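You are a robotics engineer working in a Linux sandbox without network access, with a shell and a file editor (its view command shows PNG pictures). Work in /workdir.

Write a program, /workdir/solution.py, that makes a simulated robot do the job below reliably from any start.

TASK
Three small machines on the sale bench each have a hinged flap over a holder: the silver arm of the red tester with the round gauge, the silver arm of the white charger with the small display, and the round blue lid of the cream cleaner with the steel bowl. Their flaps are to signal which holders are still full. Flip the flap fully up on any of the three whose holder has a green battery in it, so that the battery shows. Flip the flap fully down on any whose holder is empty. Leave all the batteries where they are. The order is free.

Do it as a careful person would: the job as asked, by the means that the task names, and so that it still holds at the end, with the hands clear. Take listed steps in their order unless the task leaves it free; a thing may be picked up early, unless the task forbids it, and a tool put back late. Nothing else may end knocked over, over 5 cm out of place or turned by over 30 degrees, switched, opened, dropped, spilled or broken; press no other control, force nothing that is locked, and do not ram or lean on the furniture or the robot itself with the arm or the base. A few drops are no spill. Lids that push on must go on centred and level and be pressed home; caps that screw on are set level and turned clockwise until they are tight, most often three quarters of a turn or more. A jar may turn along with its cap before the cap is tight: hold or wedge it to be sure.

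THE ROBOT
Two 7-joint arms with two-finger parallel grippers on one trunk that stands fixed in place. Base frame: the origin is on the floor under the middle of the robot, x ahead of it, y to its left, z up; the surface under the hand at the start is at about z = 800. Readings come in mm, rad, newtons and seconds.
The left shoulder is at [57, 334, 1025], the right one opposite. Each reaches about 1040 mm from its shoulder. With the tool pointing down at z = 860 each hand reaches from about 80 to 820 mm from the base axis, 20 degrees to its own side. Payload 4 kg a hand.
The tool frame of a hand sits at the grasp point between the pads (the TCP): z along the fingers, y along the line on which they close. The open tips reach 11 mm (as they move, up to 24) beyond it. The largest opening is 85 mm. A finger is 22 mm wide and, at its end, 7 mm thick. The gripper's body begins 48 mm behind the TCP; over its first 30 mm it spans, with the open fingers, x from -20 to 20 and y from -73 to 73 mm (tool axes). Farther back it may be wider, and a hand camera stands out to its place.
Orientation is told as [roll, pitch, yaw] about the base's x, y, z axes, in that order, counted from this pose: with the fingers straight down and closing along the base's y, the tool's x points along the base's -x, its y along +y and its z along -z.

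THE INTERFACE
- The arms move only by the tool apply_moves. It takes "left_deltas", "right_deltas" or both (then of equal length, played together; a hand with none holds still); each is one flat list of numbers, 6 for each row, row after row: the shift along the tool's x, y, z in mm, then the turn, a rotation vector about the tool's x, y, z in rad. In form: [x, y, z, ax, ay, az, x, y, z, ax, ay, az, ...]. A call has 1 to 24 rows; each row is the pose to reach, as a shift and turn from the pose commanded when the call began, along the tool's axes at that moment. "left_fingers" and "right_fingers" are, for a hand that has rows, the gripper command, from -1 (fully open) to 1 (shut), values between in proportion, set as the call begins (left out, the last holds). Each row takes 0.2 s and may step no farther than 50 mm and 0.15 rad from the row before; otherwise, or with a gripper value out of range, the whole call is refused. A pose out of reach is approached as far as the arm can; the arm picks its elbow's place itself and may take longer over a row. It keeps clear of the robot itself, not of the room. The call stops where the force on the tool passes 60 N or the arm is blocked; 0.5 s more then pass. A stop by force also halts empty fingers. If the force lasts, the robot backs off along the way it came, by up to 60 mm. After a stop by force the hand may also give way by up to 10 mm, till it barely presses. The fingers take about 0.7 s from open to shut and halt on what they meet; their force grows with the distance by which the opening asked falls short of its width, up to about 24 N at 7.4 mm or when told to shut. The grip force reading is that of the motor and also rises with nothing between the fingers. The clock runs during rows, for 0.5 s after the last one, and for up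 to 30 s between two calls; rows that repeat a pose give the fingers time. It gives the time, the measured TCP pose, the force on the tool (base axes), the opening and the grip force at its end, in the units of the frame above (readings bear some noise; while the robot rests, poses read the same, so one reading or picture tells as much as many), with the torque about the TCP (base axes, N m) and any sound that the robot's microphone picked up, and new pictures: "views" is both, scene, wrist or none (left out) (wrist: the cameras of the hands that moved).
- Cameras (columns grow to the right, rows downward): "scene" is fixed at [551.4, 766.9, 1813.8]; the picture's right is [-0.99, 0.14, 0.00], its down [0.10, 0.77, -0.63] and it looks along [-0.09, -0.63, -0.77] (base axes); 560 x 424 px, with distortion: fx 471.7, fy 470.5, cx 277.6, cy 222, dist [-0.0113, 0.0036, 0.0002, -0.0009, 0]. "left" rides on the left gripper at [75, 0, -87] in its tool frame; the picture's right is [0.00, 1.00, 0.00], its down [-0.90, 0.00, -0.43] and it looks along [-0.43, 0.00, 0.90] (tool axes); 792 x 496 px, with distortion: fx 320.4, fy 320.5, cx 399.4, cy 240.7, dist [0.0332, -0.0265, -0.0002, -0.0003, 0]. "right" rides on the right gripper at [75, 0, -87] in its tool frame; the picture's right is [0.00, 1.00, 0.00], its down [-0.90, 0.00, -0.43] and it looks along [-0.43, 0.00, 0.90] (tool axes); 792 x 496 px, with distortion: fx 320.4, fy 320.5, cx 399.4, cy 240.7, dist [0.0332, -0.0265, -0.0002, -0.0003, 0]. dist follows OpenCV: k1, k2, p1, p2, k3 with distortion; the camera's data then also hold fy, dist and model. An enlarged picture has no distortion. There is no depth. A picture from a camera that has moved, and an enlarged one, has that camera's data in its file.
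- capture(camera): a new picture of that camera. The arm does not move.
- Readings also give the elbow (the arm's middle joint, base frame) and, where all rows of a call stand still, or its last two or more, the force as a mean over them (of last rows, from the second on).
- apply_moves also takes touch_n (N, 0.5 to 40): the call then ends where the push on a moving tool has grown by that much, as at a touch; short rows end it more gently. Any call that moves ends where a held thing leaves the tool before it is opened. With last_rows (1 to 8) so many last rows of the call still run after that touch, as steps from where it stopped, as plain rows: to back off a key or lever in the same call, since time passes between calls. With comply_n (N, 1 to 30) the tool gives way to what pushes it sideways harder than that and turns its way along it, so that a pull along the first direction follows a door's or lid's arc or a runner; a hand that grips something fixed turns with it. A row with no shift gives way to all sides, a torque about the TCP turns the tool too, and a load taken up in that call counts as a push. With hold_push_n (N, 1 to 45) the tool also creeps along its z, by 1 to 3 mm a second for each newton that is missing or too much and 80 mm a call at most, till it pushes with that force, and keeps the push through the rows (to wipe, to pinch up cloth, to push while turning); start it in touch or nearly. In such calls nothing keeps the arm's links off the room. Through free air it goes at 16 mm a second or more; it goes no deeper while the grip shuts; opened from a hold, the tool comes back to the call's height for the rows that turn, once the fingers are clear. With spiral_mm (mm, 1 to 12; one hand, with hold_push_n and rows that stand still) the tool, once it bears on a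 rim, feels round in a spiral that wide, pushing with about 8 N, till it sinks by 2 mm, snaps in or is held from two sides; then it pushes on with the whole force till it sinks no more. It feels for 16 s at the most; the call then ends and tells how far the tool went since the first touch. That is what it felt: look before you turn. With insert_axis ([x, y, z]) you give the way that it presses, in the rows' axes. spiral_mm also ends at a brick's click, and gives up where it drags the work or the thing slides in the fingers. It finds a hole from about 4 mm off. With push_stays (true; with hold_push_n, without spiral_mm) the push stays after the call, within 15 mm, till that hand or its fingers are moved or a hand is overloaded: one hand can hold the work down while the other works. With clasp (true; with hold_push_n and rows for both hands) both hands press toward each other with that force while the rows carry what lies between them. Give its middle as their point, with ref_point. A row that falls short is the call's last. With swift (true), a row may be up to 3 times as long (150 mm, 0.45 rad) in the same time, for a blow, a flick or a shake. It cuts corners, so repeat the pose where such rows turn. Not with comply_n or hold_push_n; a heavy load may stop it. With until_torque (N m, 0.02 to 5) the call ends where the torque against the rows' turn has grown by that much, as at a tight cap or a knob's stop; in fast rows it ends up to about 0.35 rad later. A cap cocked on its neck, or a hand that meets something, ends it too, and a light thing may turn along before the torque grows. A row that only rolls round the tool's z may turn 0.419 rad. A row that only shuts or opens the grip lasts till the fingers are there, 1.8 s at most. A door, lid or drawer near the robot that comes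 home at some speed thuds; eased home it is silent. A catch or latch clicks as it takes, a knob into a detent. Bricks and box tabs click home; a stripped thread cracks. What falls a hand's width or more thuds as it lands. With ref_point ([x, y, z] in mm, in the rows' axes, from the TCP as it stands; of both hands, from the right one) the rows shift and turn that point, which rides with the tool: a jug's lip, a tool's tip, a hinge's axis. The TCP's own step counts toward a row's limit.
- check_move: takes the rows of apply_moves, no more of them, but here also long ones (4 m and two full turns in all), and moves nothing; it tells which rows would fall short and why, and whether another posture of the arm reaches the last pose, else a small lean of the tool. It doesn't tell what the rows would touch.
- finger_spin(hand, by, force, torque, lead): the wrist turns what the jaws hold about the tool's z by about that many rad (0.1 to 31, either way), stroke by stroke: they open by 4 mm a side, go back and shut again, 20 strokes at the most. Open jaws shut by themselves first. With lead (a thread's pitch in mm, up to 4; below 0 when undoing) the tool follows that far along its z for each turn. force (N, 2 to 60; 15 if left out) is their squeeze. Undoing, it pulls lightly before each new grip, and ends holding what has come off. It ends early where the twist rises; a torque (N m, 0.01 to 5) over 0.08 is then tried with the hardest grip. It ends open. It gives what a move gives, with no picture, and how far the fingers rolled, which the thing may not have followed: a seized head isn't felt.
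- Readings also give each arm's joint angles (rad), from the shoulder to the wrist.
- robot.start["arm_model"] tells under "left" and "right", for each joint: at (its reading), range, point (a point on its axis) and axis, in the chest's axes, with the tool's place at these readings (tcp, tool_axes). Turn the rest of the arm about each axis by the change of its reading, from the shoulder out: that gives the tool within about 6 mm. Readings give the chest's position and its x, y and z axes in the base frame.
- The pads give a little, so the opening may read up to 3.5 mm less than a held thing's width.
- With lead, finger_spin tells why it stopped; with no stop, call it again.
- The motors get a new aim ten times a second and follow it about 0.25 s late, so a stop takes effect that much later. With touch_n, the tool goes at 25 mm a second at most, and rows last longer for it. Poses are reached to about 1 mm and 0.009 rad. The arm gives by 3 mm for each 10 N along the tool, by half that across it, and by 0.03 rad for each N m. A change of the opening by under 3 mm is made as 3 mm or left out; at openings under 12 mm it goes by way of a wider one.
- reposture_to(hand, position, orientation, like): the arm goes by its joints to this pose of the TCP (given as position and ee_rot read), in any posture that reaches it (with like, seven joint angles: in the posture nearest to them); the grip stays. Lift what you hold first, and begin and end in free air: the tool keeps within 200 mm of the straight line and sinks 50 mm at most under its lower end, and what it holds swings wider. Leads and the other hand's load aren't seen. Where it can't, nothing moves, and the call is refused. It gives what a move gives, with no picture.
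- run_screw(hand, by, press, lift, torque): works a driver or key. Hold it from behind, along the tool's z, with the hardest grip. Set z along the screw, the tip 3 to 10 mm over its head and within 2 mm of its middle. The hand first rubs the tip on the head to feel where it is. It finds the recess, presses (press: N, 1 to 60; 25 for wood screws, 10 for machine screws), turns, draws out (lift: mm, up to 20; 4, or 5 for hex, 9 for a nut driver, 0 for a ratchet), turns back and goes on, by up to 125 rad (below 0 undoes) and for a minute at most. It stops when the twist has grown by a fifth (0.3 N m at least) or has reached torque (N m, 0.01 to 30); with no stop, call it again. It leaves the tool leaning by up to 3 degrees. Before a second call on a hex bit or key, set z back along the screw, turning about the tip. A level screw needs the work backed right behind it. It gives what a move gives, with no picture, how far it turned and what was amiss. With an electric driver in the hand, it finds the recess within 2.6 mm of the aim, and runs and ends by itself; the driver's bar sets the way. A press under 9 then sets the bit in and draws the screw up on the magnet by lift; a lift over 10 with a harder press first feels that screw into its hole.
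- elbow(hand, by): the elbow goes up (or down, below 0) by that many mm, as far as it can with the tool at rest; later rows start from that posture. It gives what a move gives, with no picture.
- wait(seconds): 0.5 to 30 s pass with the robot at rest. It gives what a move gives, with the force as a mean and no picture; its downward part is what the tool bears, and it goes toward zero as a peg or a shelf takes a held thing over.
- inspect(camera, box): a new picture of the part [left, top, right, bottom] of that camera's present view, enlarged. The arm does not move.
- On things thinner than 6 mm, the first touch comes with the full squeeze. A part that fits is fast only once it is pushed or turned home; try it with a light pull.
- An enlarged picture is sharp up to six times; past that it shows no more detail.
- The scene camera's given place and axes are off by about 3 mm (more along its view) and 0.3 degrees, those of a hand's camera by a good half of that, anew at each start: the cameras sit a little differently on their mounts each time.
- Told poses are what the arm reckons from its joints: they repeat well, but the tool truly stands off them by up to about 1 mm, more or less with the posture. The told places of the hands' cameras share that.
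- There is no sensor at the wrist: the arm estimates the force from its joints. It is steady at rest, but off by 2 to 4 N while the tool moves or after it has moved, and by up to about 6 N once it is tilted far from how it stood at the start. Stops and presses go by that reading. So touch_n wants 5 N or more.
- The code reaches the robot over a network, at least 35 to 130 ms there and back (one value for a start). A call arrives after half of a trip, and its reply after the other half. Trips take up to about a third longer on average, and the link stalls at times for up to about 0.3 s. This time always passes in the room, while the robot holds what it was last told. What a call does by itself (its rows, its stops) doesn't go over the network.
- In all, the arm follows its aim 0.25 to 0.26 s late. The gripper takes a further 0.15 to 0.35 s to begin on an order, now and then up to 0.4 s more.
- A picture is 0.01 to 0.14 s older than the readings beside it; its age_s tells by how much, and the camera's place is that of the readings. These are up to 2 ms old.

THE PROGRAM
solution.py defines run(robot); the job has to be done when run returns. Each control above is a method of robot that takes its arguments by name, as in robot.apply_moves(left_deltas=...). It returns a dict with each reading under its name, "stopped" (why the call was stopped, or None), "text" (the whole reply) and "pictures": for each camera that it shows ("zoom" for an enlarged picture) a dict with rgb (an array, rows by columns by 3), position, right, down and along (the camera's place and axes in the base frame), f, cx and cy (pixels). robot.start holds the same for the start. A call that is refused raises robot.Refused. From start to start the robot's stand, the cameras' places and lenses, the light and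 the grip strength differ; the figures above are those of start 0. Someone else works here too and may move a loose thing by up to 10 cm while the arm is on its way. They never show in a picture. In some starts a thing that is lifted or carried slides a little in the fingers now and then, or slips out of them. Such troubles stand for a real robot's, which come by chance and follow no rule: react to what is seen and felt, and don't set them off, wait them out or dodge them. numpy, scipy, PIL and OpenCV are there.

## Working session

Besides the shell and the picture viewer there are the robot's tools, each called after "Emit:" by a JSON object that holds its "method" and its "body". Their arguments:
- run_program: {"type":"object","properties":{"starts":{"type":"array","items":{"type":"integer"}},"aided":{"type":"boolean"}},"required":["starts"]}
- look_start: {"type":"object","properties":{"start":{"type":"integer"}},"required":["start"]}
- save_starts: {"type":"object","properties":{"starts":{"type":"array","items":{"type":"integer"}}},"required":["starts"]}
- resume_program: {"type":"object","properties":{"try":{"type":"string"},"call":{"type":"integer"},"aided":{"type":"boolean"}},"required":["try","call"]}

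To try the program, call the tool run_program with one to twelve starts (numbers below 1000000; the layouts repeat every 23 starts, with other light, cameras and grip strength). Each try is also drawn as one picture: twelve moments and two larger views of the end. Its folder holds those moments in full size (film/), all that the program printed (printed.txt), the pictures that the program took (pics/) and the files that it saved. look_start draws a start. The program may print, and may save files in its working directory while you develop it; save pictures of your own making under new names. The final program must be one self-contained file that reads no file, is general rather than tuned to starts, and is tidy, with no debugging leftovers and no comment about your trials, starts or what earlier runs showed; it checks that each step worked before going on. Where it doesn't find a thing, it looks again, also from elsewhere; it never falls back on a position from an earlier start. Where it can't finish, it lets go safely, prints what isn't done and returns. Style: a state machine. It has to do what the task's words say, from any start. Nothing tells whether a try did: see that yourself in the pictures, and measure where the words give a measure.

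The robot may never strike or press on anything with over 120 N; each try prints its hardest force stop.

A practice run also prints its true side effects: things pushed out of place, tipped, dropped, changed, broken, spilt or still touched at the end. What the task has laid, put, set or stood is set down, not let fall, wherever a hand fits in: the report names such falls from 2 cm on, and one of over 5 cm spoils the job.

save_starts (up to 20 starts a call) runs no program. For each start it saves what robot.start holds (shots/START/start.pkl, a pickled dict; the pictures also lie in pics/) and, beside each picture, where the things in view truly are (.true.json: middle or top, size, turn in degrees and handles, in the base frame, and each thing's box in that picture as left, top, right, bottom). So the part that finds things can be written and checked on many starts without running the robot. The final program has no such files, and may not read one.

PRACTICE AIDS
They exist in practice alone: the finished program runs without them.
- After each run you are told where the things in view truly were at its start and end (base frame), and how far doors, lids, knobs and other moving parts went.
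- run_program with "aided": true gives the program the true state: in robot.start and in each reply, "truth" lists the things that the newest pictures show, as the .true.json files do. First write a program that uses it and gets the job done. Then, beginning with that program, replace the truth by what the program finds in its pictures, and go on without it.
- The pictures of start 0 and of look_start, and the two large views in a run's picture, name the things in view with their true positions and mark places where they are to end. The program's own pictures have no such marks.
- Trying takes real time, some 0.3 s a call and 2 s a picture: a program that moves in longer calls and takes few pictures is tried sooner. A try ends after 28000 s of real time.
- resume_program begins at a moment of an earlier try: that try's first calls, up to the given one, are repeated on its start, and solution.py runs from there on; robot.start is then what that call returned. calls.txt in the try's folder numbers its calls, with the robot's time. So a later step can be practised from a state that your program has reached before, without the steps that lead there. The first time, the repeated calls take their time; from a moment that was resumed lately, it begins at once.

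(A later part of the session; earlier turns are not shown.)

```bash
cd /workdir && cp main.py solution.py && wc -l solution.py && sed -n 1,420p solution.py
```

```text
693 solution.py
"""Set the flaps of three bench machines: up over a green battery, down over an empty holder.

The hand cameras find each machine by its colours, fix its pose by the screws in its top, and
read the flap's angle and the holder's content. A flap that stands wrong is pinched by its loop
handle, along the hinge's direction, and led round the hinge; then it is looked at again.

Lengths are in mm and angles in degrees. A machine's pose is (x, y, z, yaw) in the base frame.
Its own frame lies under the middle of its housing, with x to its back and z up.
"""
from collections import namedtuple
from dataclasses import dataclass
from enum import Enum, auto

import cv2
import numpy as np
from scipy import ndimage
from scipy.optimize import least_squares
from scipy.spatial import cKDTree
from scipy.spatial.transform import Rotation

BENCH_Z = 800.0
DOWN, UP = 0.0, 100.0           # a flap's two stops
ANGLE_TOLERANCE = 3.0
SEE_PAST_LID = 75.0             # from this angle on, a lid leaves its holder in view
MAX_LOOKS = 10                  # for each machine

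ROUGH = 30.0                    # how far off a pose that is found by colours alone may be
SCREW_SPREAD = 0.4              # expected error of a sighted screw,
BENCH_SPREAD = 1.0              # of the bench's height,
MOUNT_SPREAD = (3.5, 0.25)      # and of a camera's mount: shift along its view, twist round it

SIDE_SIGN = {"left": 1.0, "right": -1.0}
TOOL_DOWN = np.diag([-1.0, 1.0, -1.0])
CAMERA_IN_TOOL = np.array([75.0, 0.0, -87.0])
FULL_OPENING = 85.0
ROW_SHIFT, ROW_TURN, ROWS_PER_CALL = 40.0, 7.5, 24

REST_SPOT, REST_TILT = (330.0, 350.0, 1200.0), 20.0     # y is towards the hand's own side
SURVEY_SPOTS = [("right", (450.0, -100.0, 1190.0)), ("left", (450.0, 100.0, 1190.0)),
                ("right", (480.0, -330.0, 1190.0)), ("left", (480.0, 330.0, 1190.0))]
SURVEY_TILT = 42.0
VIEW_ASIDE = (100.0, 100.0, 75.0, 120.0)    # how far to each side a machine is seen from, by look

HOVER = 60.0                    # how far before the handle the hand waits
FINGER_ROOM = 8.0               # between each open finger and the handle
EASE_OVER = 8.0                 # the last part of a swing, which goes slowly
SWING_STEP, EASE_STEP = 4.0, 0.4
REACH_FORCE, SWING_FORCE = 10.0, 25.0       # N; a greater push ends the move


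class StepFailed(Exception):
    """A step did not turn out as it should."""


# ---------------------------------------------------------------- shapes of the machines

def grid(*axes):
    return np.stack(np.meshgrid(*axes, indexing="ij"), -1).reshape(-1, len(axes)).astype(float)


def circle(centre, radius, count=16):
    turn = np.linspace(0, 2 * np.pi, count, endpoint=False)
    return centre + radius * np.stack([np.cos(turn), np.sin(turn), 0 * turn], -1)


def rotation(axes, angles):
    return Rotation.from_euler(axes, angles, degrees=True).as_matrix()


def place(pose, points):
    """Machine points in the base frame, for one pose or for an array of poses."""
    x, y, z, yaw = np.moveaxis(np.asarray(pose, float)[..., None], -2, 0)
    px, py, pz = np.atleast_2d(points).T
    cos, sin = np.cos(np.radians(yaw)), np.sin(np.radians(yaw))
    return np.stack([x + cos * px - sin * py, y + sin * px + cos * py, z + pz], -1)


@dataclass
class Flap:
    """A flap lying shut, with its hinge along y at the origin and its free end towards -x."""
    colour: str             # what sets its outline off from the background
    outline: np.ndarray     # points on the centre line of its rim
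    outward: np.ndarray     # at each of them, the direction in which the flap ends
    rim_radius: float
    length: float
    handle_width: float
    grip_radius: float      # how far from the hinge the handle swivels between the pads
    grip_depth: float       # how far beyond the TCP that spot is held
    overrun: float          # how far past its stop it is led, to take up the give of the grip
    hides_holder: bool


def contact_arm():
    rods = grid(np.arange(-77, -60, 4), [-12, 12], [0])
    bar = grid([-83], np.arange(-6, 7, 2), [0])
    loop = np.vstack([rods, bar])
    across = np.array([[0.0, 1.0, 0.0]] * len(rods) + [[1.0, 0.0, 0.0]] * len(bar))
    return Flap("dark", np.vstack([loop, loop]), np.vstack([across, -across]), rim_radius=4.0,
                length=87.0, handle_width=32.0, grip_radius=62.0, grip_depth=13.0, overrun=2.5,
                hides_holder=False)


def round_lid():
    return Flap("blue", circle([-67.0, 0.0, 1.6], 60.5, 48), circle(0.0, 1.0, 48), rim_radius=2.0,
                length=135.0, handle_width=40.0, grip_radius=140.5, grip_depth=16.0, overrun=0.5,
                hides_holder=True)


@dataclass
class Machine:
    """How a machine is built and handled, and what is known of it so far."""
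    name: str
    colour: str
    mark_colour: str        # tells it from other things of its colour
    size: tuple             # of the housing
    screw_inset: float
    hinge: tuple
    flap: Flap
    holder: tuple           # middle of the holder's mouth
    holder_radius: float
    battery_green: float    # the least area of green that means a battery
    viewpoint: tuple        # the camera looks from either side of this point
    view_tilt: float        # forward lean of the tool when looking
    grip_tilt: float        # and on the handle

    pose: np.ndarray = None
    angle: float = None
    full: bool = None
    done: bool = False
    searches: int = 0
    looks: int = 0
    trouble: str = "not begun"

    def screws(self):
        length, width, top = self.size
        x, y = length / 2 - self.screw_inset, width / 2 - self.screw_inset
        return grid([-x, x], [-y, y], [top])

    def wall_points(self, margin):
        """Points on the housing's front and flanks, moved out by the margin, low and high."""
        length, width, top = self.size
        front = grid([-length / 2 - margin], np.linspace(-1, 1, 12) * (width / 2 - 14))
        flanks = grid(np.linspace(-1, 1, 7) * (length / 2 - 14),
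                      [-width / 2 - margin, width / 2 + margin])
        plan = np.vstack([front, flanks])
        return [np.column_stack([plan, np.full(len(plan), z)]) for z in (8.0, top - 6)]

    def marks(self):
        """Sets of points, one of which has the mark's colour: the holder, or the lid over it."""
        if not self.flap.hides_holder:
            return [circle(self.holder, 0.8 * self.holder_radius, 12)]
        ring = circle(self.flap.outline.mean(0), 0.7 * self.holder_radius, 8)
        return [self.swung(ring, angle) for angle in np.linspace(DOWN, UP, 6)]

    def swung(self, points, angle):
        """Flap points in the machine's frame, with the flap at that angle."""
        return self.hinge + np.asarray(points) @ rotation("y", angle).T

    def footprint(self, z):
        """Base-frame corners of the housing at that height, with some room round it."""
        x, y = np.array(self.size[:2]) / 2 + 10
        return place(self.pose, grid([-x, x], [-y, y], [z]))

    def bounds(self):
        """Base-frame points that enclose the housing and the flap's whole sweep."""
        tips = [self.swung([-self.flap.length - 8, 0, 0], angle) for angle in (DOWN, UP / 2, UP)]
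        return np.vstack([self.footprint(0), place(self.pose, tips)])

    def goal(self):
        """Where the flap belongs; one that still hides its holder goes up first, for a look."""
        return DOWN if self.full is False else UP


def bench_machines():
    return [
        Machine("cream cleaner", "cream", "blue", size=(150, 140, 50.2), screw_inset=13,
                hinge=(76.5, 0, 103), flap=round_lid(), holder=(10, 0, 100), holder_radius=55,
                battery_green=50, viewpoint=(-160, 0, 420), view_tilt=45, grip_tilt=48),
        Machine("white charger", "cream", "green", size=(110, 140, 40.2), screw_inset=12,
                hinge=(45.5, -30, 108), flap=contact_arm(), holder=(5, -30, 64), holder_radius=22,
                battery_green=110, viewpoint=(-115, -15, 360), view_tilt=40, grip_tilt=30),
        Machine("red tester", "red", "black", size=(110, 140, 28.2), screw_inset=12,
                hinge=(45.5, -30, 96), flap=contact_arm(), holder=(5, -30, 52), holder_radius=22,
                battery_green=80, viewpoint=(-115, -15, 350), view_tilt=40, grip_tilt=25),
    ]


# ---------------------------------------------------------------- seeing

def ramp(value, start, end):
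    return np.clip((value - start) / (end - start), 0, 1)


class View:
    """A picture with its camera. Its colours are log ratios, counted from the bench's wood."""

    def __init__(self, picture, wood=None):
        self.picture = picture
        self.position = np.array(picture["position"], float)
        self.axes = np.array([picture[axis] for axis in ("right", "down", "along")], float)
        self.mount = np.zeros(2)
        self.height, self.width = picture["rgb"].shape[:2]
        smooth = cv2.GaussianBlur(picture["rgb"].astype(np.float32), (0, 0), 0.8)
        red, green, blue = np.moveaxis(np.log(smooth + 4), -1, 0)
        tones = np.stack([red - green, green - blue, green], -1)
        self.wood = self.wood_tone(tones) if wood is None else wood
        self.redness, self.yellowness, self.brightness = np.moveaxis(tones - self.wood, -1, 0)

    @staticmethod
    def wood_tone(tones):
        tones = tones[::4, ::4].reshape(-1, 3)
        woody = (np.abs(tones[:, 0] - 0.38) < 0.25) & (np.abs(tones[:, 1] - 0.55) < 0.22)
        return np.median(tones[woody] if woody.any() else tones, axis=0)

    def likeness(self, colour):
        """For each pixel, a number that grows with its likeness to the named colour."""
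        red, yellow, bright = self.redness, self.yellowness, self.brightness
        if colour == "cream":
            tinted = ramp(np.hypot(red + 0.2, yellow + 0.24), 0.2, 0.12) * ramp(bright, -0.7, -0.4)
            washed_out = ramp(bright + red, -0.05, 0.05) * ramp(yellow, -0.1, -0.2)
            return np.maximum(tinted, washed_out)
        if colour == "red":
            return ramp(red, 0.35, 0.55)
        if colour == "blue":
            return ramp(red + yellow, -0.65, -0.95)
        if colour == "green":
            return ramp(red, -0.3, -0.42) * ramp(yellow, -0.45, -0.35)
        if colour == "battery green":
            return ramp(red, -0.5, -0.6) * ramp(yellow, 0.0, 0.1)
        if colour == "black":
            return ramp(red, 0.35, 0.15) * ramp(yellow, -0.05, -0.2)
        if colour == "dark":
            return -bright - red
        raise ValueError(colour)

    def pixels(self, points, mount=None):
        """Columns and rows of base-frame points, given the error of the camera's mount."""
        picture = self.picture
        shift, twist = self.mount if mount is None else mount
        local = (points - self.position) @ (rotation("z", twist) @ self.axes).T
        depth = np.maximum(local[..., 2] + shift, 1.0)
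        x, y = local[..., 0] / depth, local[..., 1] / depth
        k1, k2, p1, p2, k3 = picture.get("dist", np.zeros(5))
        r2 = np.minimum(x * x + y * y, 2.5)
        radial = 1 + r2 * (k1 + r2 * (k2 + r2 * k3))
        x, y = (x * radial + 2 * p1 * x * y + p2 * (r2 + 2 * x * x),
                y * radial + 2 * p2 * x * y + p1 * (r2 + 2 * y * y))
        return np.stack([picture["cx"] + picture["f"] * x,
                         picture["cy"] + picture.get("fy", picture["f"]) * y], -1)

    def pixel_size(self, point):
        return (point - self.position) @ self.axes[2] / self.picture["f"]

    def sample(self, image, points, outside=0.0):
        column, row = np.moveaxis(self.pixels(points), -1, 0)
        return ndimage.map_coordinates(image, [row, column], order=1, cval=outside)

    def box(self, points):
        pixels = np.clip(self.pixels(points), 0, [self.width, self.height])
        return [int(edge) for edge in (*pixels.min(0), *pixels.max(0))]


def locate(view, machine):
    """The rough pose of the machine, searched for over the whole picture, or None."""
    body, mark = view.likeness(machine.colour), view.likeness(machine.mark_colour)
    inside, outside = machine.wall_points(-6.0), machine.wall_points(6.0)

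    def covered(poses, low, high):
        return np.minimum(view.sample(body, place(poses, low), 0.3),
                          view.sample(body, place(poses, high), 0.3)).mean(-1)

    def fit(poses):
        shaped = np.maximum(covered(poses, *inside) - covered(poses, *outside), 0)
        marked = [view.sample(mark, place(poses, points)).mean(-1) for points in machine.marks()]
        return shaped * np.sqrt(np.max(marked, axis=0))

    length, _, top = machine.size
    poses = grid(range(300, 1100, 6), range(-800, 800, 6), [BENCH_Z], range(-42, 43, 6))
    poses = poses[view.sample(body, place(poses, [12 - length / 2, 0, top]))[:, 0] > 0.5]
    if not len(poses):
        return None
    steps = range(-8, 9, 2)
    poses = poses[fit(poses).argmax()] + grid(steps, steps, [0], steps)
    fits = fit(poses)
    return poses[fits >= 0.95 * fits.max()].mean(0) if fits.max() > 0.35 else None


def screw_spots(view, machine):
    """A tree of the base-frame points where the housing's top shows a small, dull, round spot."""
    pitch, least_contrast = 0.5, 0.12
    length, width, top = machine.size
    xs, ys = (np.arange(-side / 2 - ROUGH, side / 2 + ROUGH, pitch) for side in (length, width))
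    plane = place(machine.pose, grid(xs, ys, [top])).reshape(len(xs), len(ys), 3)
    signal = view.sample(view.redness if machine.colour == "red" else view.brightness, plane)
    body = view.sample(view.likeness(machine.colour), plane)
    radius = pitch * np.hypot(*np.mgrid[-10:11, -10:11])
    head, collar = radius < 1.9, np.abs(radius - 4.8) < 0.25
    excess = (ndimage.minimum_filter(signal, footprint=collar)
              - ndimage.convolve(signal, head / head.sum()) - least_contrast)
    on_housing = ndimage.convolve(body, collar / collar.sum()) > 0.4
    labels, count = ndimage.label((excess > 0) & on_housing)
    spots = [np.average(plane[labels == label], axis=0, weights=excess[labels == label])
             for label in range(1, count + 1)]
    return cKDTree(np.reshape(spots, (-1, 3)))


def match_screws(views, machine):
    """The screws that show, as (view, screw's number, pixel), told by the pattern they form."""
    found = [(view, screw_spots(view, machine)) for view in views]
    steps = np.arange(-ROUGH, ROUGH + 1, 2.0)
    poses = machine.pose + grid(steps, steps, [0], np.arange(-12, 13, 1.5))
    patterns = place(poses, machine.screws())
    votes = sum(np.exp(-(spots.query(patterns)[0] / 3.0) ** 2).sum(-1) for _, spots in found)
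    sights = []
    for view, spots in found:
        for number, screw in enumerate(patterns[votes.argmax()]):
            distance, nearest = spots.query(screw)
            if distance < 5.0:
                sights.append((view, number, view.pixels(spots.data[nearest])))
    return sights


def fit_pose(views, machine):
    """The machine's pose and the error of the camera's mount that explain its screws, if any."""
    sights = match_screws(views, machine)

    def misses(unknowns):
        screws, mount = place(unknowns[:4], machine.screws()), unknowns[4:]
        return np.array([(view.pixels(screws[n], mount) - pixel) * view.pixel_size(screws[n])
                         for view, n, pixel in sights])

    def residuals(unknowns):
        return np.r_[misses(unknowns).ravel() / SCREW_SPREAD, unknowns[4:] / MOUNT_SPREAD,
                     (unknowns[2] - BENCH_Z) / BENCH_SPREAD]

    while len(sights) >= 4:
        unknowns = least_squares(residuals, np.r_[machine.pose, 0.0, 0.0]).x
        errors = np.linalg.norm(misses(unknowns), axis=1)
        if errors.max() < 1.5:
            return unknowns[:4], unknowns[4:]
        del sights[errors.argmax()]
    return None, None


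def stands_in_place(view, machine):
    """Whether a screw shows where the machine's pose puts one."""
    distances, _ = screw_spots(view, machine).query(place(machine.pose, machine.screws()))
    return distances.min() < 3.5


def outline_contrast(view, machine, signal, angle):
    """How sharply the flap's outline stands out, were the flap at that angle."""
    flap = machine.flap

    def shifted_rim(shift):
        return place(machine.pose, machine.swung(flap.outline + shift, angle))

    rim = shifted_rim(0.0)
    tangent = shifted_rim(np.cross(flap.outward, [0, 0, 1])) - rim
    across = np.cross(tangent, rim - view.position)
    across /= np.linalg.norm(across, axis=1, keepdims=True)
    across *= np.sign(np.sum(across * (shifted_rim(flap.outward) - rim), axis=1, keepdims=True))
    steps = [view.sample(signal, rim + across * (flap.rim_radius - gap), np.nan)
             - view.sample(signal, rim + across * (flap.rim_radius + gap), np.nan)
             for gap in (0.7, 1.4, 2.5)]
    return np.clip(np.nan_to_num(steps), -0.3, 0.6).mean()


def flap_angle(views, machine):
    """The angle at which the flap's outline stands out most, if no other angle rivals it."""
    angles = np.arange(DOWN - 5, UP + 5.1, 0.5)
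    contrasts = np.zeros(len(angles))
    for view in views:
        signal = view.likeness(machine.flap.colour)
        contrasts += [outline_contrast(view, machine, signal, angle) for angle in angles]
    contrasts /= len(views)
    best = angles[contrasts.argmax()]
    rival = contrasts[np.abs(angles - best) > 10].max()
    if contrasts.max() < max(0.12, 1.25 * rival):
        raise StepFailed("its flap does not show clearly")
    return float(best)


def battery_area(view, machine):
    """How many square mm of a battery's green show in and over the holder's mouth."""
    mouth = circle(machine.holder, machine.holder_radius - 3)
    space = place(machine.pose, np.vstack([mouth, mouth + [0, 0, 30]]))
    mask = np.zeros((view.height, view.width), np.uint8)
    cv2.fillConvexPoly(mask, cv2.convexHull(view.pixels(space).round().astype(np.int32)), 1)
    return (view.likeness("battery green") * mask).sum() * view.pixel_size(space.mean(0)) ** 2


# ---------------------------------------------------------------- moving

Pose = namedtuple("Pose", "point axes")


def tool_axes(tilt, yaw=0.0, roll=180.0):
    """The tool pointing down and leaning forward; half a roll puts its camera on the far side."""
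    return rotation("yz", [-tilt, yaw]) @ TOOL_DOWN @ rotation("z", roll)


def turn_between(start, end):
    """The rotation vector, in rad and in the first pose's axes, from one pose to the other."""
    return Rotation.from_matrix(start.axes.T @ end.axes).as_rotvec()


def straight_rows(start, end, stride):
    shift, turn = end.point - start.point, turn_between(start, end)
    count = 1 + int(max(np.linalg.norm(shift) / stride,
                        np.degrees(np.linalg.norm(turn)) / ROW_TURN))
    return [Pose(start.point + shift * part,
                 start.axes @ Rotation.from_rotvec(turn * part).as_matrix())
            for part in np.arange(1, count + 1) / count]


def view_pose(machine, aside):
    axes = tool_axes(machine.view_tilt, machine.pose[3])
    camera = place(machine.pose, np.add(machine.viewpoint, [0, aside, 0]))[0]
    return Pose(camera - axes @ CAMERA_IN_TOOL, axes)
```

```bash
cd /workdir && sed -n 421,900p solution.py
```

```text
def grip_pose(machine, tilt, angle):
    """The tool on the handle, with the flap at that angle."""
    axes = tool_axes(tilt, machine.pose[3])
    handle = place(machine.pose, machine.swung([-machine.flap.grip_radius, 0, 0], angle))[0]
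    return Pose(handle - axes[:, 2] * machine.flap.grip_depth, axes)


def drawn_back(pose):
    return Pose(pose.point - HOVER * pose.axes[:, 2], pose.axes)


class Hand:
    """One arm. It keeps its aim, the pose last commanded, from which a call's rows count."""

    def __init__(self, robot, side):
        self.robot, self.side = robot, side
        self.reply = robot.start
        self.aim = self.measured()

    def reading(self, name):
        return self.reply[f"{self.side}_{name}"]

    def measured(self):
        turn = Rotation.from_euler("xyz", self.reading("ee_rot")).as_matrix()
        return Pose(np.array(self.reading("position"), float), turn @ TOOL_DOWN)

    def is_at(self, pose):
        here = self.measured()
        return (np.linalg.norm(pose.point - here.point) < 3.0
                and np.degrees(np.linalg.norm(turn_between(here, pose))) < 2.0)

    def deltas(self, poses):
        rows = [np.r_[self.aim.axes.T @ (pose.point - self.aim.point), turn_between(self.aim, pose)]
                for pose in poses]
        return {f"{self.side}_deltas": np.ravel(rows).tolist()}

    def reaches(self, poses):
        return "fall short" not in self.robot.check_move(**self.deltas(poses))["text"]

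    def move(self, poses, stride=ROW_SHIFT, opening=None, **options):
        """Go through the poses in straight lines; a stop on the way fails the step."""
        rows = [row for start, end in zip([self.aim, *poses], poses)
                for row in straight_rows(start, end, stride)]
        if opening is not None:
            options[f"{self.side}_fingers"] = 1 - 2 * opening / FULL_OPENING
        for first in range(0, len(rows), ROWS_PER_CALL):
            call = rows[first:first + ROWS_PER_CALL]
            self.reply = self.robot.apply_moves(**self.deltas(call), **options)
            if self.reply["stopped"]:
                self.aim = self.measured()
                raise StepFailed(f"the {self.side} hand was stopped: {self.reply['stopped']}")
            self.aim = call[-1]

    def travel(self, pose, opening=None):
        """Go through free air, as near to the pose as the arm gets; tell whether it got there."""
        for _ in range(2):
            self.move([pose], opening=opening)
            if self.is_at(pose):
                return True
            self.aim = self.measured()
        return False

    def set_opening(self, opening):
        self.move([self.aim] * 4, opening=opening)

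    def rest_pose(self, tilt=REST_TILT, roll=180.0):
        point = np.multiply(REST_SPOT, [1, SIDE_SIGN[self.side], 1])
        return Pose(point, tool_axes(tilt, roll=roll))

    def rest(self):
        if not self.travel(self.rest_pose()):
            raise StepFailed(f"the {self.side} hand does not get to its resting place")

    def roll_camera_out(self):
        """Begin half a roll, in the direction in which the wrist has room for it, and rest."""
        arm = self.robot.start["arm_model"][self.side]
        room = np.mean(arm["range"][-1]) - arm["at"][-1]
        way = np.sign(room * np.dot(arm["axis"][-1], arm["tool_axes"][2]))
        self.move([self.rest_pose(0.0, 90.0 * way)], opening=FULL_OPENING)
        self.rest()

    def look(self):
        return View(self.robot.capture(camera=self.side)["pictures"][self.side])

    def look_closer(self, view, points):
        left, top, right, bottom = view.box(points)
        if min(right - left, bottom - top) < 40:
            raise StepFailed("it is out of the camera's view")
        reply = self.robot.inspect(camera=self.side, box=[left, top, right, bottom])
        return View(reply["pictures"]["zoom"], view.wood)


# ---------------------------------------------------------------- the job

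class State(Enum):
    PREPARE = auto()
    CHOOSE = auto()
    SEARCH = auto()
    INSPECT = auto()
    DECIDE = auto()
    APPROACH = auto()
    GRIP = auto()
    SWING = auto()
    RELEASE = auto()
    PARK = auto()
    END = auto()


AFTER_FAILURE = {
    State.PREPARE: State.PARK,
    State.SEARCH: State.CHOOSE,
    State.INSPECT: State.CHOOSE,
    State.APPROACH: State.CHOOSE,
    State.GRIP: State.RELEASE,
    State.SWING: State.RELEASE,
    State.RELEASE: State.PARK,
    State.PARK: State.END,
}


class Job:
    """The state machine. Each state is the method of its name, which returns the next state."""

    def __init__(self, robot):
        self.robot = robot
        self.hands = {side: Hand(robot, side) for side in SIDE_SIGN}
        self.machines = bench_machines()
        self.hand = self.hands["right"]
        self.machine = self.machines[0]
        self.mount = None       # error of the camera's mount, from the last inspection
        self.tilt = None        # lean of the tool for the flip under way

    def run(self):
        state = State.PREPARE
        while state is not State.END:
            try:
                state = getattr(self, state.name.lower())()
            except (StepFailed, self.robot.Refused) as trouble:
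                self.machine.trouble = str(trouble)
                print(f"{state.name} failed at the {self.machine.name}: {trouble}")
                state = AFTER_FAILURE[state]
        for machine in self.machines:
            if machine.done:
                outcome = "holds a battery, flap up" if machine.full else "is empty, flap down"
                print(f"Done: the {machine.name} {outcome}.")
            else:
                print(f"Not done: the flap of the {machine.name} ({machine.trouble}).")

    def take_hand(self, side):
        """Work with this hand from now on, with the other one out of its way."""
        if self.hand.side != side:
            self.hand.rest()
            self.hand = self.hands[side]

    def reachable_tilt(self):
        """A lean of the tool with which the arm can follow the whole swing."""
        machine = self.machine
        for tilt in machine.grip_tilt + np.array([0.0, 10.0, 20.0, -10.0]):
            arc = [grip_pose(machine, tilt, angle)
                   for angle in np.linspace(machine.angle, machine.goal(), 5)]
            if self.hand.reaches([drawn_back(arc[0]), *arc]):
                return tilt
        raise StepFailed("its handle is out of reach")

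    def open_round_handle(self):
        self.hand.set_opening(self.machine.flap.handle_width + 2 * FINGER_ROOM)

    def prepare(self):
        for hand in self.hands.values():
            hand.roll_camera_out()
        return State.CHOOSE

    def choose(self):
        """Take the first machine that is neither done nor given up."""
        for machine in self.machines:
            if not machine.done and machine.looks < MAX_LOOKS:
                self.machine = machine
                machine.looks += 1
                return State.SEARCH if machine.pose is None else State.INSPECT
        return State.PARK

    def search(self):
        """Scan the bench, from another spot each time, for the machines whose place is unknown."""
        side, spot = SURVEY_SPOTS[self.machine.searches % len(SURVEY_SPOTS)]
        self.machine.searches += 1
        self.take_hand(side)
        self.hand.travel(Pose(np.array(spot), tool_axes(SURVEY_TILT)), FULL_OPENING)
        view = self.hand.look()
        for machine in self.machines:
            if machine.pose is None:
                machine.pose = locate(view, machine)
        if self.machine.pose is None:
            raise StepFailed("it is not in view")
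        return State.INSPECT

    def inspect(self):
        """Measure the machine's pose, its flap's angle and its holder's content from two sides."""
        machine, views = self.machine, []
        self.take_hand("left" if place(machine.pose, machine.hinge)[0, 1] > 0 else "right")
        aside = VIEW_ASIDE[(machine.looks - 1) % len(VIEW_ASIDE)] * SIDE_SIGN[self.hand.side]
        for offset in (aside, -aside):
            self.hand.travel(view_pose(machine, offset), FULL_OPENING)
            view = self.hand.look()
            expected, machine.pose = machine.pose, locate(view, machine)
            if machine.pose is None or np.linalg.norm((machine.pose - expected)[:2]) > ROUGH:
                raise StepFailed("it is not where it was")
            views.append(self.hand.look_closer(view, machine.bounds()))
        machine.pose, self.mount = fit_pose(views, machine)
        if machine.pose is None:
            raise StepFailed("too few of its screws show")
        for view in views:
            view.mount = self.mount
        machine.angle = flap_angle(views, machine)
        if not machine.flap.hides_holder or machine.angle > SEE_PAST_LID:
            green = np.mean([battery_area(view, machine) for view in views])
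            machine.full = bool(green > machine.battery_green)
        return State.DECIDE

    def decide(self):
        """Flip a flap that stands wrong, unless no look is left to check the flip with."""
        machine = self.machine
        machine.done = abs(machine.angle - machine.goal()) <= ANGLE_TOLERANCE
        machine.trouble = f"last seen at {machine.angle:.0f} degrees"
        return State.CHOOSE if machine.done or machine.looks >= MAX_LOOKS else State.APPROACH

    def approach(self):
        """Hover before the handle, and make sure that the machine still stands where it was."""
        machine, hand = self.machine, self.hand
        self.tilt = self.reachable_tilt()
        if not hand.travel(drawn_back(grip_pose(machine, self.tilt, machine.angle))):
            raise StepFailed("the hand does not get to its handle")
        view = hand.look_closer(hand.look(), machine.footprint(machine.size[2]))
        view.mount = self.mount
        if not stands_in_place(view, machine):
            raise StepFailed("it is not where it was")
        return State.GRIP

    def grip(self):
        machine, hand = self.machine, self.hand
        self.open_round_handle()
        hand.move([grip_pose(machine, self.tilt, machine.angle)], stride=15.0, touch_n=REACH_FORCE)
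        hand.set_opening(0.0)
        if abs(hand.reading("opening") - machine.flap.handle_width) > 4.0:
            raise StepFailed("the fingers are not on its handle")
        return State.SWING

    def swing(self):
        """Lead the handle round the hinge, letting it swivel between the pads, and ease it home."""
        machine = self.machine
        way = 1.0 if machine.goal() == UP else -1.0
        end = machine.goal() + way * machine.flap.overrun
        ease = end - way * min(EASE_OVER, abs(end - machine.angle))
        for start, stop, step in ((machine.angle, ease, SWING_STEP), (ease, end, EASE_STEP)):
            angles = np.linspace(start, stop, int(abs(stop - start) / step) + 2)[1:]
            arc = [grip_pose(machine, self.tilt, angle) for angle in angles]
            self.hand.move(arc, touch_n=SWING_FORCE)
        return State.RELEASE

    def release(self):
        """Let go and draw back; the next inspection shows whether the flip worked."""
        self.open_round_handle()
        self.hand.move([drawn_back(self.hand.aim)], stride=20.0)
        return State.CHOOSE

    def park(self):
        self.hand.rest()
        return State.END


def run(robot):
    Job(robot).run()
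```

Emit:
{"method": "run_program", "body": {"starts": [17,18,19,20,21,22,105,2314,40771,56238,731902,999123]}}

```text
start 17: the program ran to its end; ended at 133 s after 77 calls; force stops 0; side effects: none; picture: runs/015_start17/film.png
truly, at the start (base frame, mm): battery tester contact arm middle [696.0, 170.0, 930.0], turned to 100.0 degrees (shut 0.0, open 100.0); jewelry cleaner lid middle [815.0, -230.0, 975.0], turned to 100.0 degrees (shut 0.0, open 100.0); charger contact arm middle [717.0, -30.0, 910.0], turned to 4.1 degrees (shut 0.0, open 100.0); jade vase middle [475.0, 230.0, 875.0], turned -90.0 degrees; flashlight battery middle [454.0, 94.0, 834.0], turned -87.0 degrees; flashlight battery middle [454.0, -46.0, 834.0], turned -95.0 degrees; flashlight battery middle [452.0, 24.0, 834.0], turned -84.0 degrees; rhinestone brooch middle [468.0, -150.0, 809.0], turned -86.0 degrees; rhinestone brooch middle [467.0, -218.0, 809.0], turned -86.0 degrees; rechargeable battery middle [515.0, 10.0, 834.0], turned 90.0 degrees; brooch box middle [495.0, -220.0, 810.0], turned -90.0 degrees; rhinestone brooch middle [469.0, -282.0, 809.0], turned -97.0 degrees; battery box middle [485.0, 20.0, 812.0], turned -90.0 degrees; ceramic cat figurine middle [475.0, 360.0, 851.0], turned -90.0 degrees; battery test button middle [609.0, 235.0, 835.0], slid to -0.0 (shut 0.0, open 4.0)
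truly, at the end (base frame, mm): battery tester contact arm middle [657.0, 171.0, 896.0], turned to 0.0 degrees (shut 0.0, open 100.0); jewelry cleaner lid middle [730.0, -230.0, 904.0], turned to -0.0 degrees (shut 0.0, open 100.0); charger contact arm middle [757.0, -31.0, 942.0], turned to 100.0 degrees (shut 0.0, open 100.0); jade vase middle [475.0, 230.0, 875.0], turned -90.0 degrees; ceramic cat figurine middle [475.0, 360.0, 851.0], turned -90.0 degrees; daylight light bulb middle [485.0, 520.0, 869.0], turned 90.0 degrees; parcel scale middle [305.0, -480.0, 809.0], turned -90.0 degrees; water pitcher middle [545.0, -436.0, 865.0], turned 90.0 degrees; rhinestone brooch middle [469.0, -282.0, 809.0], turned -97.0 degrees; rhinestone brooch middle [467.0, -218.0, 809.0], turned -86.0 degrees; parcel scale tare button middle [219.0, -535.0, 819.0], slid to -0.0 (shut 0.0, open 2.0); brooch box middle [495.0, -220.0, 810.0], turned -90.0 degrees
truly, parts that move: battery tester contact arm turns from 0 (shut) to 100 (open) degrees: 100 at the start, -0 to 100 on the way, 0 at the end; jewelry cleaner lid turns from 0 (shut) to 100 (open) degrees: 100 at the start, -0 to 100 on the way, -0 at the end; charger contact arm turns from 0 (shut) to 100 (open) degrees: 4.1 at the start, 4.1 to 100 on the way, 100 at the end; battery test button slides from 0 (shut) to 4 (open) mm: -0 at the start, -0 to -0 on the way, -0 at the end; parcel scale tare button slides from 0 (shut) to 2 (open) mm: -0 at the start, -0 to -0 on the way, -0 at the end; jewelry cleaner start button slides from 0 (shut) to 4 (open) mm: -0 at the start, -0 to -0 on the way, -0 at the end; cash box lid turns from 0 (shut) to 105 (open) degrees: -0 at the start, -0 to -0 on the way, -0 at the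 end; gauge needle turns from 0 (shut) to 120 (open) degrees: -0 at the start, -0 to -0 on the way, -0 at the end
Done: the cream cleaner is empty, flap down.
Done: the white charger holds a battery, flap up.
Done: the red tester is empty, flap down.

start 18: the program ran to its end; ended at 128 s after 77 calls; force stops 0; side effects: none; picture: runs/015_start18/film.png
truly, at the start (base frame, mm): battery tester contact arm middle [696.0, 170.0, 930.0], turned to 100.0 degrees (shut 0.0, open 100.0); jewelry cleaner lid middle [815.0, -230.0, 975.0], turned to 100.0 degrees (shut 0.0, open 100.0); charger contact arm middle [717.0, -30.0, 910.0], turned to 4.1 degrees (shut 0.0, open 100.0); jade vase middle [475.0, 230.0, 875.0], turned -90.0 degrees; flashlight battery middle [454.0, 94.0, 834.0], turned -87.0 degrees; flashlight battery middle [454.0, -46.0, 834.0], turned -95.0 degrees; rhinestone brooch middle [467.0, -218.0, 809.0], turned -86.0 degrees; rhinestone brooch middle [468.0, -150.0, 809.0], turned -86.0 degrees; flashlight battery middle [452.0, 24.0, 834.0], turned -84.0 degrees; rhinestone brooch middle [469.0, -282.0, 809.0], turned -97.0 degrees; brooch box middle [495.0, -220.0, 810.0], turned -90.0 degrees; ceramic cat figurine middle [475.0, 360.0, 851.0], turned -90.0 degrees; rechargeable battery middle [515.0, 10.0, 834.0], turned 90.0 degrees
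truly, at the end (base frame, mm): battery tester contact arm middle [655.0, 167.0, 896.0], turned to 0.0 degrees (shut 0.0, open 100.0); jewelry cleaner lid middle [730.0, -229.0, 904.0], turned to -0.0 degrees (shut 0.0, open 100.0); charger contact arm middle [758.0, -29.0, 942.0], turned to 100.0 degrees (shut 0.0, open 100.0); jade vase middle [475.0, 230.0, 875.0], turned -90.0 degrees; ceramic cat figurine middle [475.0, 360.0, 851.0], turned -90.0 degrees; daylight light bulb middle [485.0, 520.0, 869.0], turned 90.0 degrees; parcel scale middle [305.0, -480.0, 809.0], turned -90.0 degrees; water pitcher middle [545.0, -436.0, 865.0], turned 90.0 degrees; rhinestone brooch middle [469.0, -282.0, 809.0], turned -97.0 degrees; rhinestone brooch middle [467.0, -218.0, 809.0], turned -86.0 degrees; parcel scale tare button middle [219.0, -535.0, 819.0], slid to -0.0 (shut 0.0, open 2.0); brooch box middle [495.0, -220.0, 810.0], turned -90.0 degrees
truly, parts that move: battery tester contact arm turns from 0 (shut) to 100 (open) degrees: 100 at the start, -0 to 100 on the way, 0 at the end; jewelry cleaner lid turns from 0 (shut) to 100 (open) degrees: 100 at the start, -0 to 100 on the way, -0 at the end; charger contact arm turns from 0 (shut) to 100 (open) degrees: 4.1 at the start, 4.1 to 100 on the way, 100 at the end; parcel scale tare button slides from 0 (shut) to 2 (open) mm: -0 at the start, -0 to -0 on the way, -0 at the end; jewelry cleaner start button slides from 0 (shut) to 4 (open) mm: -0 at the start, -0 to -0 on the way, -0 at the end; cash box lid turns from 0 (shut) to 105 (open) degrees: -0 at the start, -0 to -0 on the way, -0 at the end; gauge needle turns from 0 (shut) to 120 (open) degrees: -0 at the start, -0 to -0 on the way, -0 at the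 end; battery test button slides from 0 (shut) to 4 (open) mm: -0 at the start, -0 to -0 on the way, -0 at the end
Done: the cream cleaner is empty, flap down.
Done: the white charger holds a battery, flap up.
Done: the red tester is empty, flap down.

start 19: the program ran to its end; ended at 134 s after 77 calls; force stops 0; side effects: none; picture: runs/015_start19/film.png
truly, at the start (base frame, mm): battery tester contact arm middle [696.0, 170.0, 930.0], turned to 100.0 degrees (shut 0.0, open 100.0); jewelry cleaner lid middle [815.0, -230.0, 975.0], turned to 100.0 degrees (shut 0.0, open 100.0); charger contact arm middle [717.0, -30.0, 910.0], turned to 4.1 degrees (shut 0.0, open 100.0); daylight light bulb middle [485.0, 520.0, 869.0], turned 90.0 degrees; porch light bulb middle [485.0, 600.0, 869.0], turned 90.0 degrees; frosted light bulb middle [485.0, 680.0, 869.0], turned 90.0 degrees; flashlight battery middle [454.0, -46.0, 834.0], turned -95.0 degrees; rhinestone brooch middle [468.0, -150.0, 809.0], turned -86.0 degrees; flashlight battery middle [452.0, 24.0, 834.0], turned -84.0 degrees; rhinestone brooch middle [467.0, -218.0, 809.0], turned -86.0 degrees; bulb holder block middle [485.0, 600.0, 820.0], turned -90.0 degrees; brooch box middle [495.0, -220.0, 810.0], turned -90.0 degrees; rechargeable battery middle [515.0, 10.0, 834.0], turned 90.0 degrees; rhinestone brooch middle [469.0, -282.0, 809.0], turned -97.0 degrees; ceramic cat figurine middle [475.0, 360.0, 851.0], turned -90.0 degrees; battery box middle [485.0, 20.0, 812.0], turned -90.0 degrees
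truly, at the end (base frame, mm): battery tester contact arm middle [657.0, 169.0, 896.0], turned to -0.0 degrees (shut 0.0, open 100.0); jewelry cleaner lid middle [730.0, -230.0, 904.0], turned to -0.0 degrees (shut 0.0, open 100.0); charger contact arm middle [757.0, -30.0, 942.0], turned to 100.0 degrees (shut 0.0, open 100.0); jade vase middle [475.0, 230.0, 875.0], turned -90.0 degrees; ceramic cat figurine middle [475.0, 360.0, 851.0], turned -90.0 degrees; daylight light bulb middle [485.0, 520.0, 869.0], turned 90.0 degrees; parcel scale middle [305.0, -480.0, 809.0], turned -90.0 degrees; water pitcher middle [545.0, -436.0, 865.0], turned 90.0 degrees; rhinestone brooch middle [469.0, -282.0, 809.0], turned -97.0 degrees; porch light bulb middle [485.0, 600.0, 869.0], turned 90.0 degrees; rhinestone brooch middle [467.0, -218.0, 809.0], turned -86.0 degrees; brooch box middle [495.0, -220.0, 810.0], turned -90.0 degrees
truly, parts that move: battery tester contact arm turns from 0 (shut) to 100 (open) degrees: 100 at the start, -0 to 100 on the way, -0 at the end; jewelry cleaner lid turns from 0 (shut) to 100 (open) degrees: 100 at the start, -0 to 100 on the way, -0 at the end; charger contact arm turns from 0 (shut) to 100 (open) degrees: 4.1 at the start, 4.1 to 100 on the way, 100 at the end; parcel scale tare button slides from 0 (shut) to 2 (open) mm: -0 at the start, -0 to -0 on the way, -0 at the end; jewelry cleaner start button slides from 0 (shut) to 4 (open) mm: -0 at the start, -0 to -0 on the way, -0 at the end; cash box lid turns from 0 (shut) to 105 (open) degrees: -0 at the start, -0 to -0 on the way, -0 at the end; gauge needle turns from 0 (shut) to 120 (open) degrees: -0 at the start, -0 to -0 on the way, -0 at the end; battery test button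 slides from 0 (shut) to 4 (open) mm: -0 at the start, -0 to -0 on the way, -0 at the end
Done: the cream cleaner is empty, flap down.
Done: the white charger holds a battery, flap up.
Done: the red tester is empty, flap down.

start 20: the program ran to its end; ended at 127 s after 77 calls; force stops 0; side effects: none; picture: runs/015_start20/film.png
truly, at the start (base frame, mm): battery tester contact arm middle [696.0, 170.0, 930.0], turned to 100.0 degrees (shut 0.0, open 100.0); jewelry cleaner lid middle [815.0, -230.0, 975.0], turned to 100.0 degrees (shut 0.0, open 100.0); charger contact arm middle [717.0, -30.0, 910.0], turned to 4.1 degrees (shut 0.0, open 100.0); daylight light bulb middle [485.0, 520.0, 869.0], turned 90.0 degrees; porch light bulb middle [485.0, 600.0, 869.0], turned 90.0 degrees; rhinestone brooch middle [467.0, -218.0, 809.0], turned -86.0 degrees; frosted light bulb middle [485.0, 680.0, 869.0], turned 90.0 degrees; rhinestone brooch middle [469.0, -282.0, 809.0], turned -97.0 degrees; brooch box middle [495.0, -220.0, 810.0], turned -90.0 degrees; rhinestone brooch middle [468.0, -150.0, 809.0], turned -86.0 degrees; flashlight battery middle [454.0, -46.0, 834.0], turned -95.0 degrees; water pitcher middle [545.0, -436.0, 865.0], turned 90.0 degrees; bulb holder block middle [485.0, 600.0, 820.0], turned -90.0 degrees; jewelry cleaner start button middle [637.0, -275.0, 827.0], slid to -0.0 (shut 0.0, open 4.0); flashlight battery middle [452.0, 24.0, 834.0], turned -84.0 degrees; ceramic cat figurine middle [475.0, 360.0, 851.0], turned -90.0 degrees
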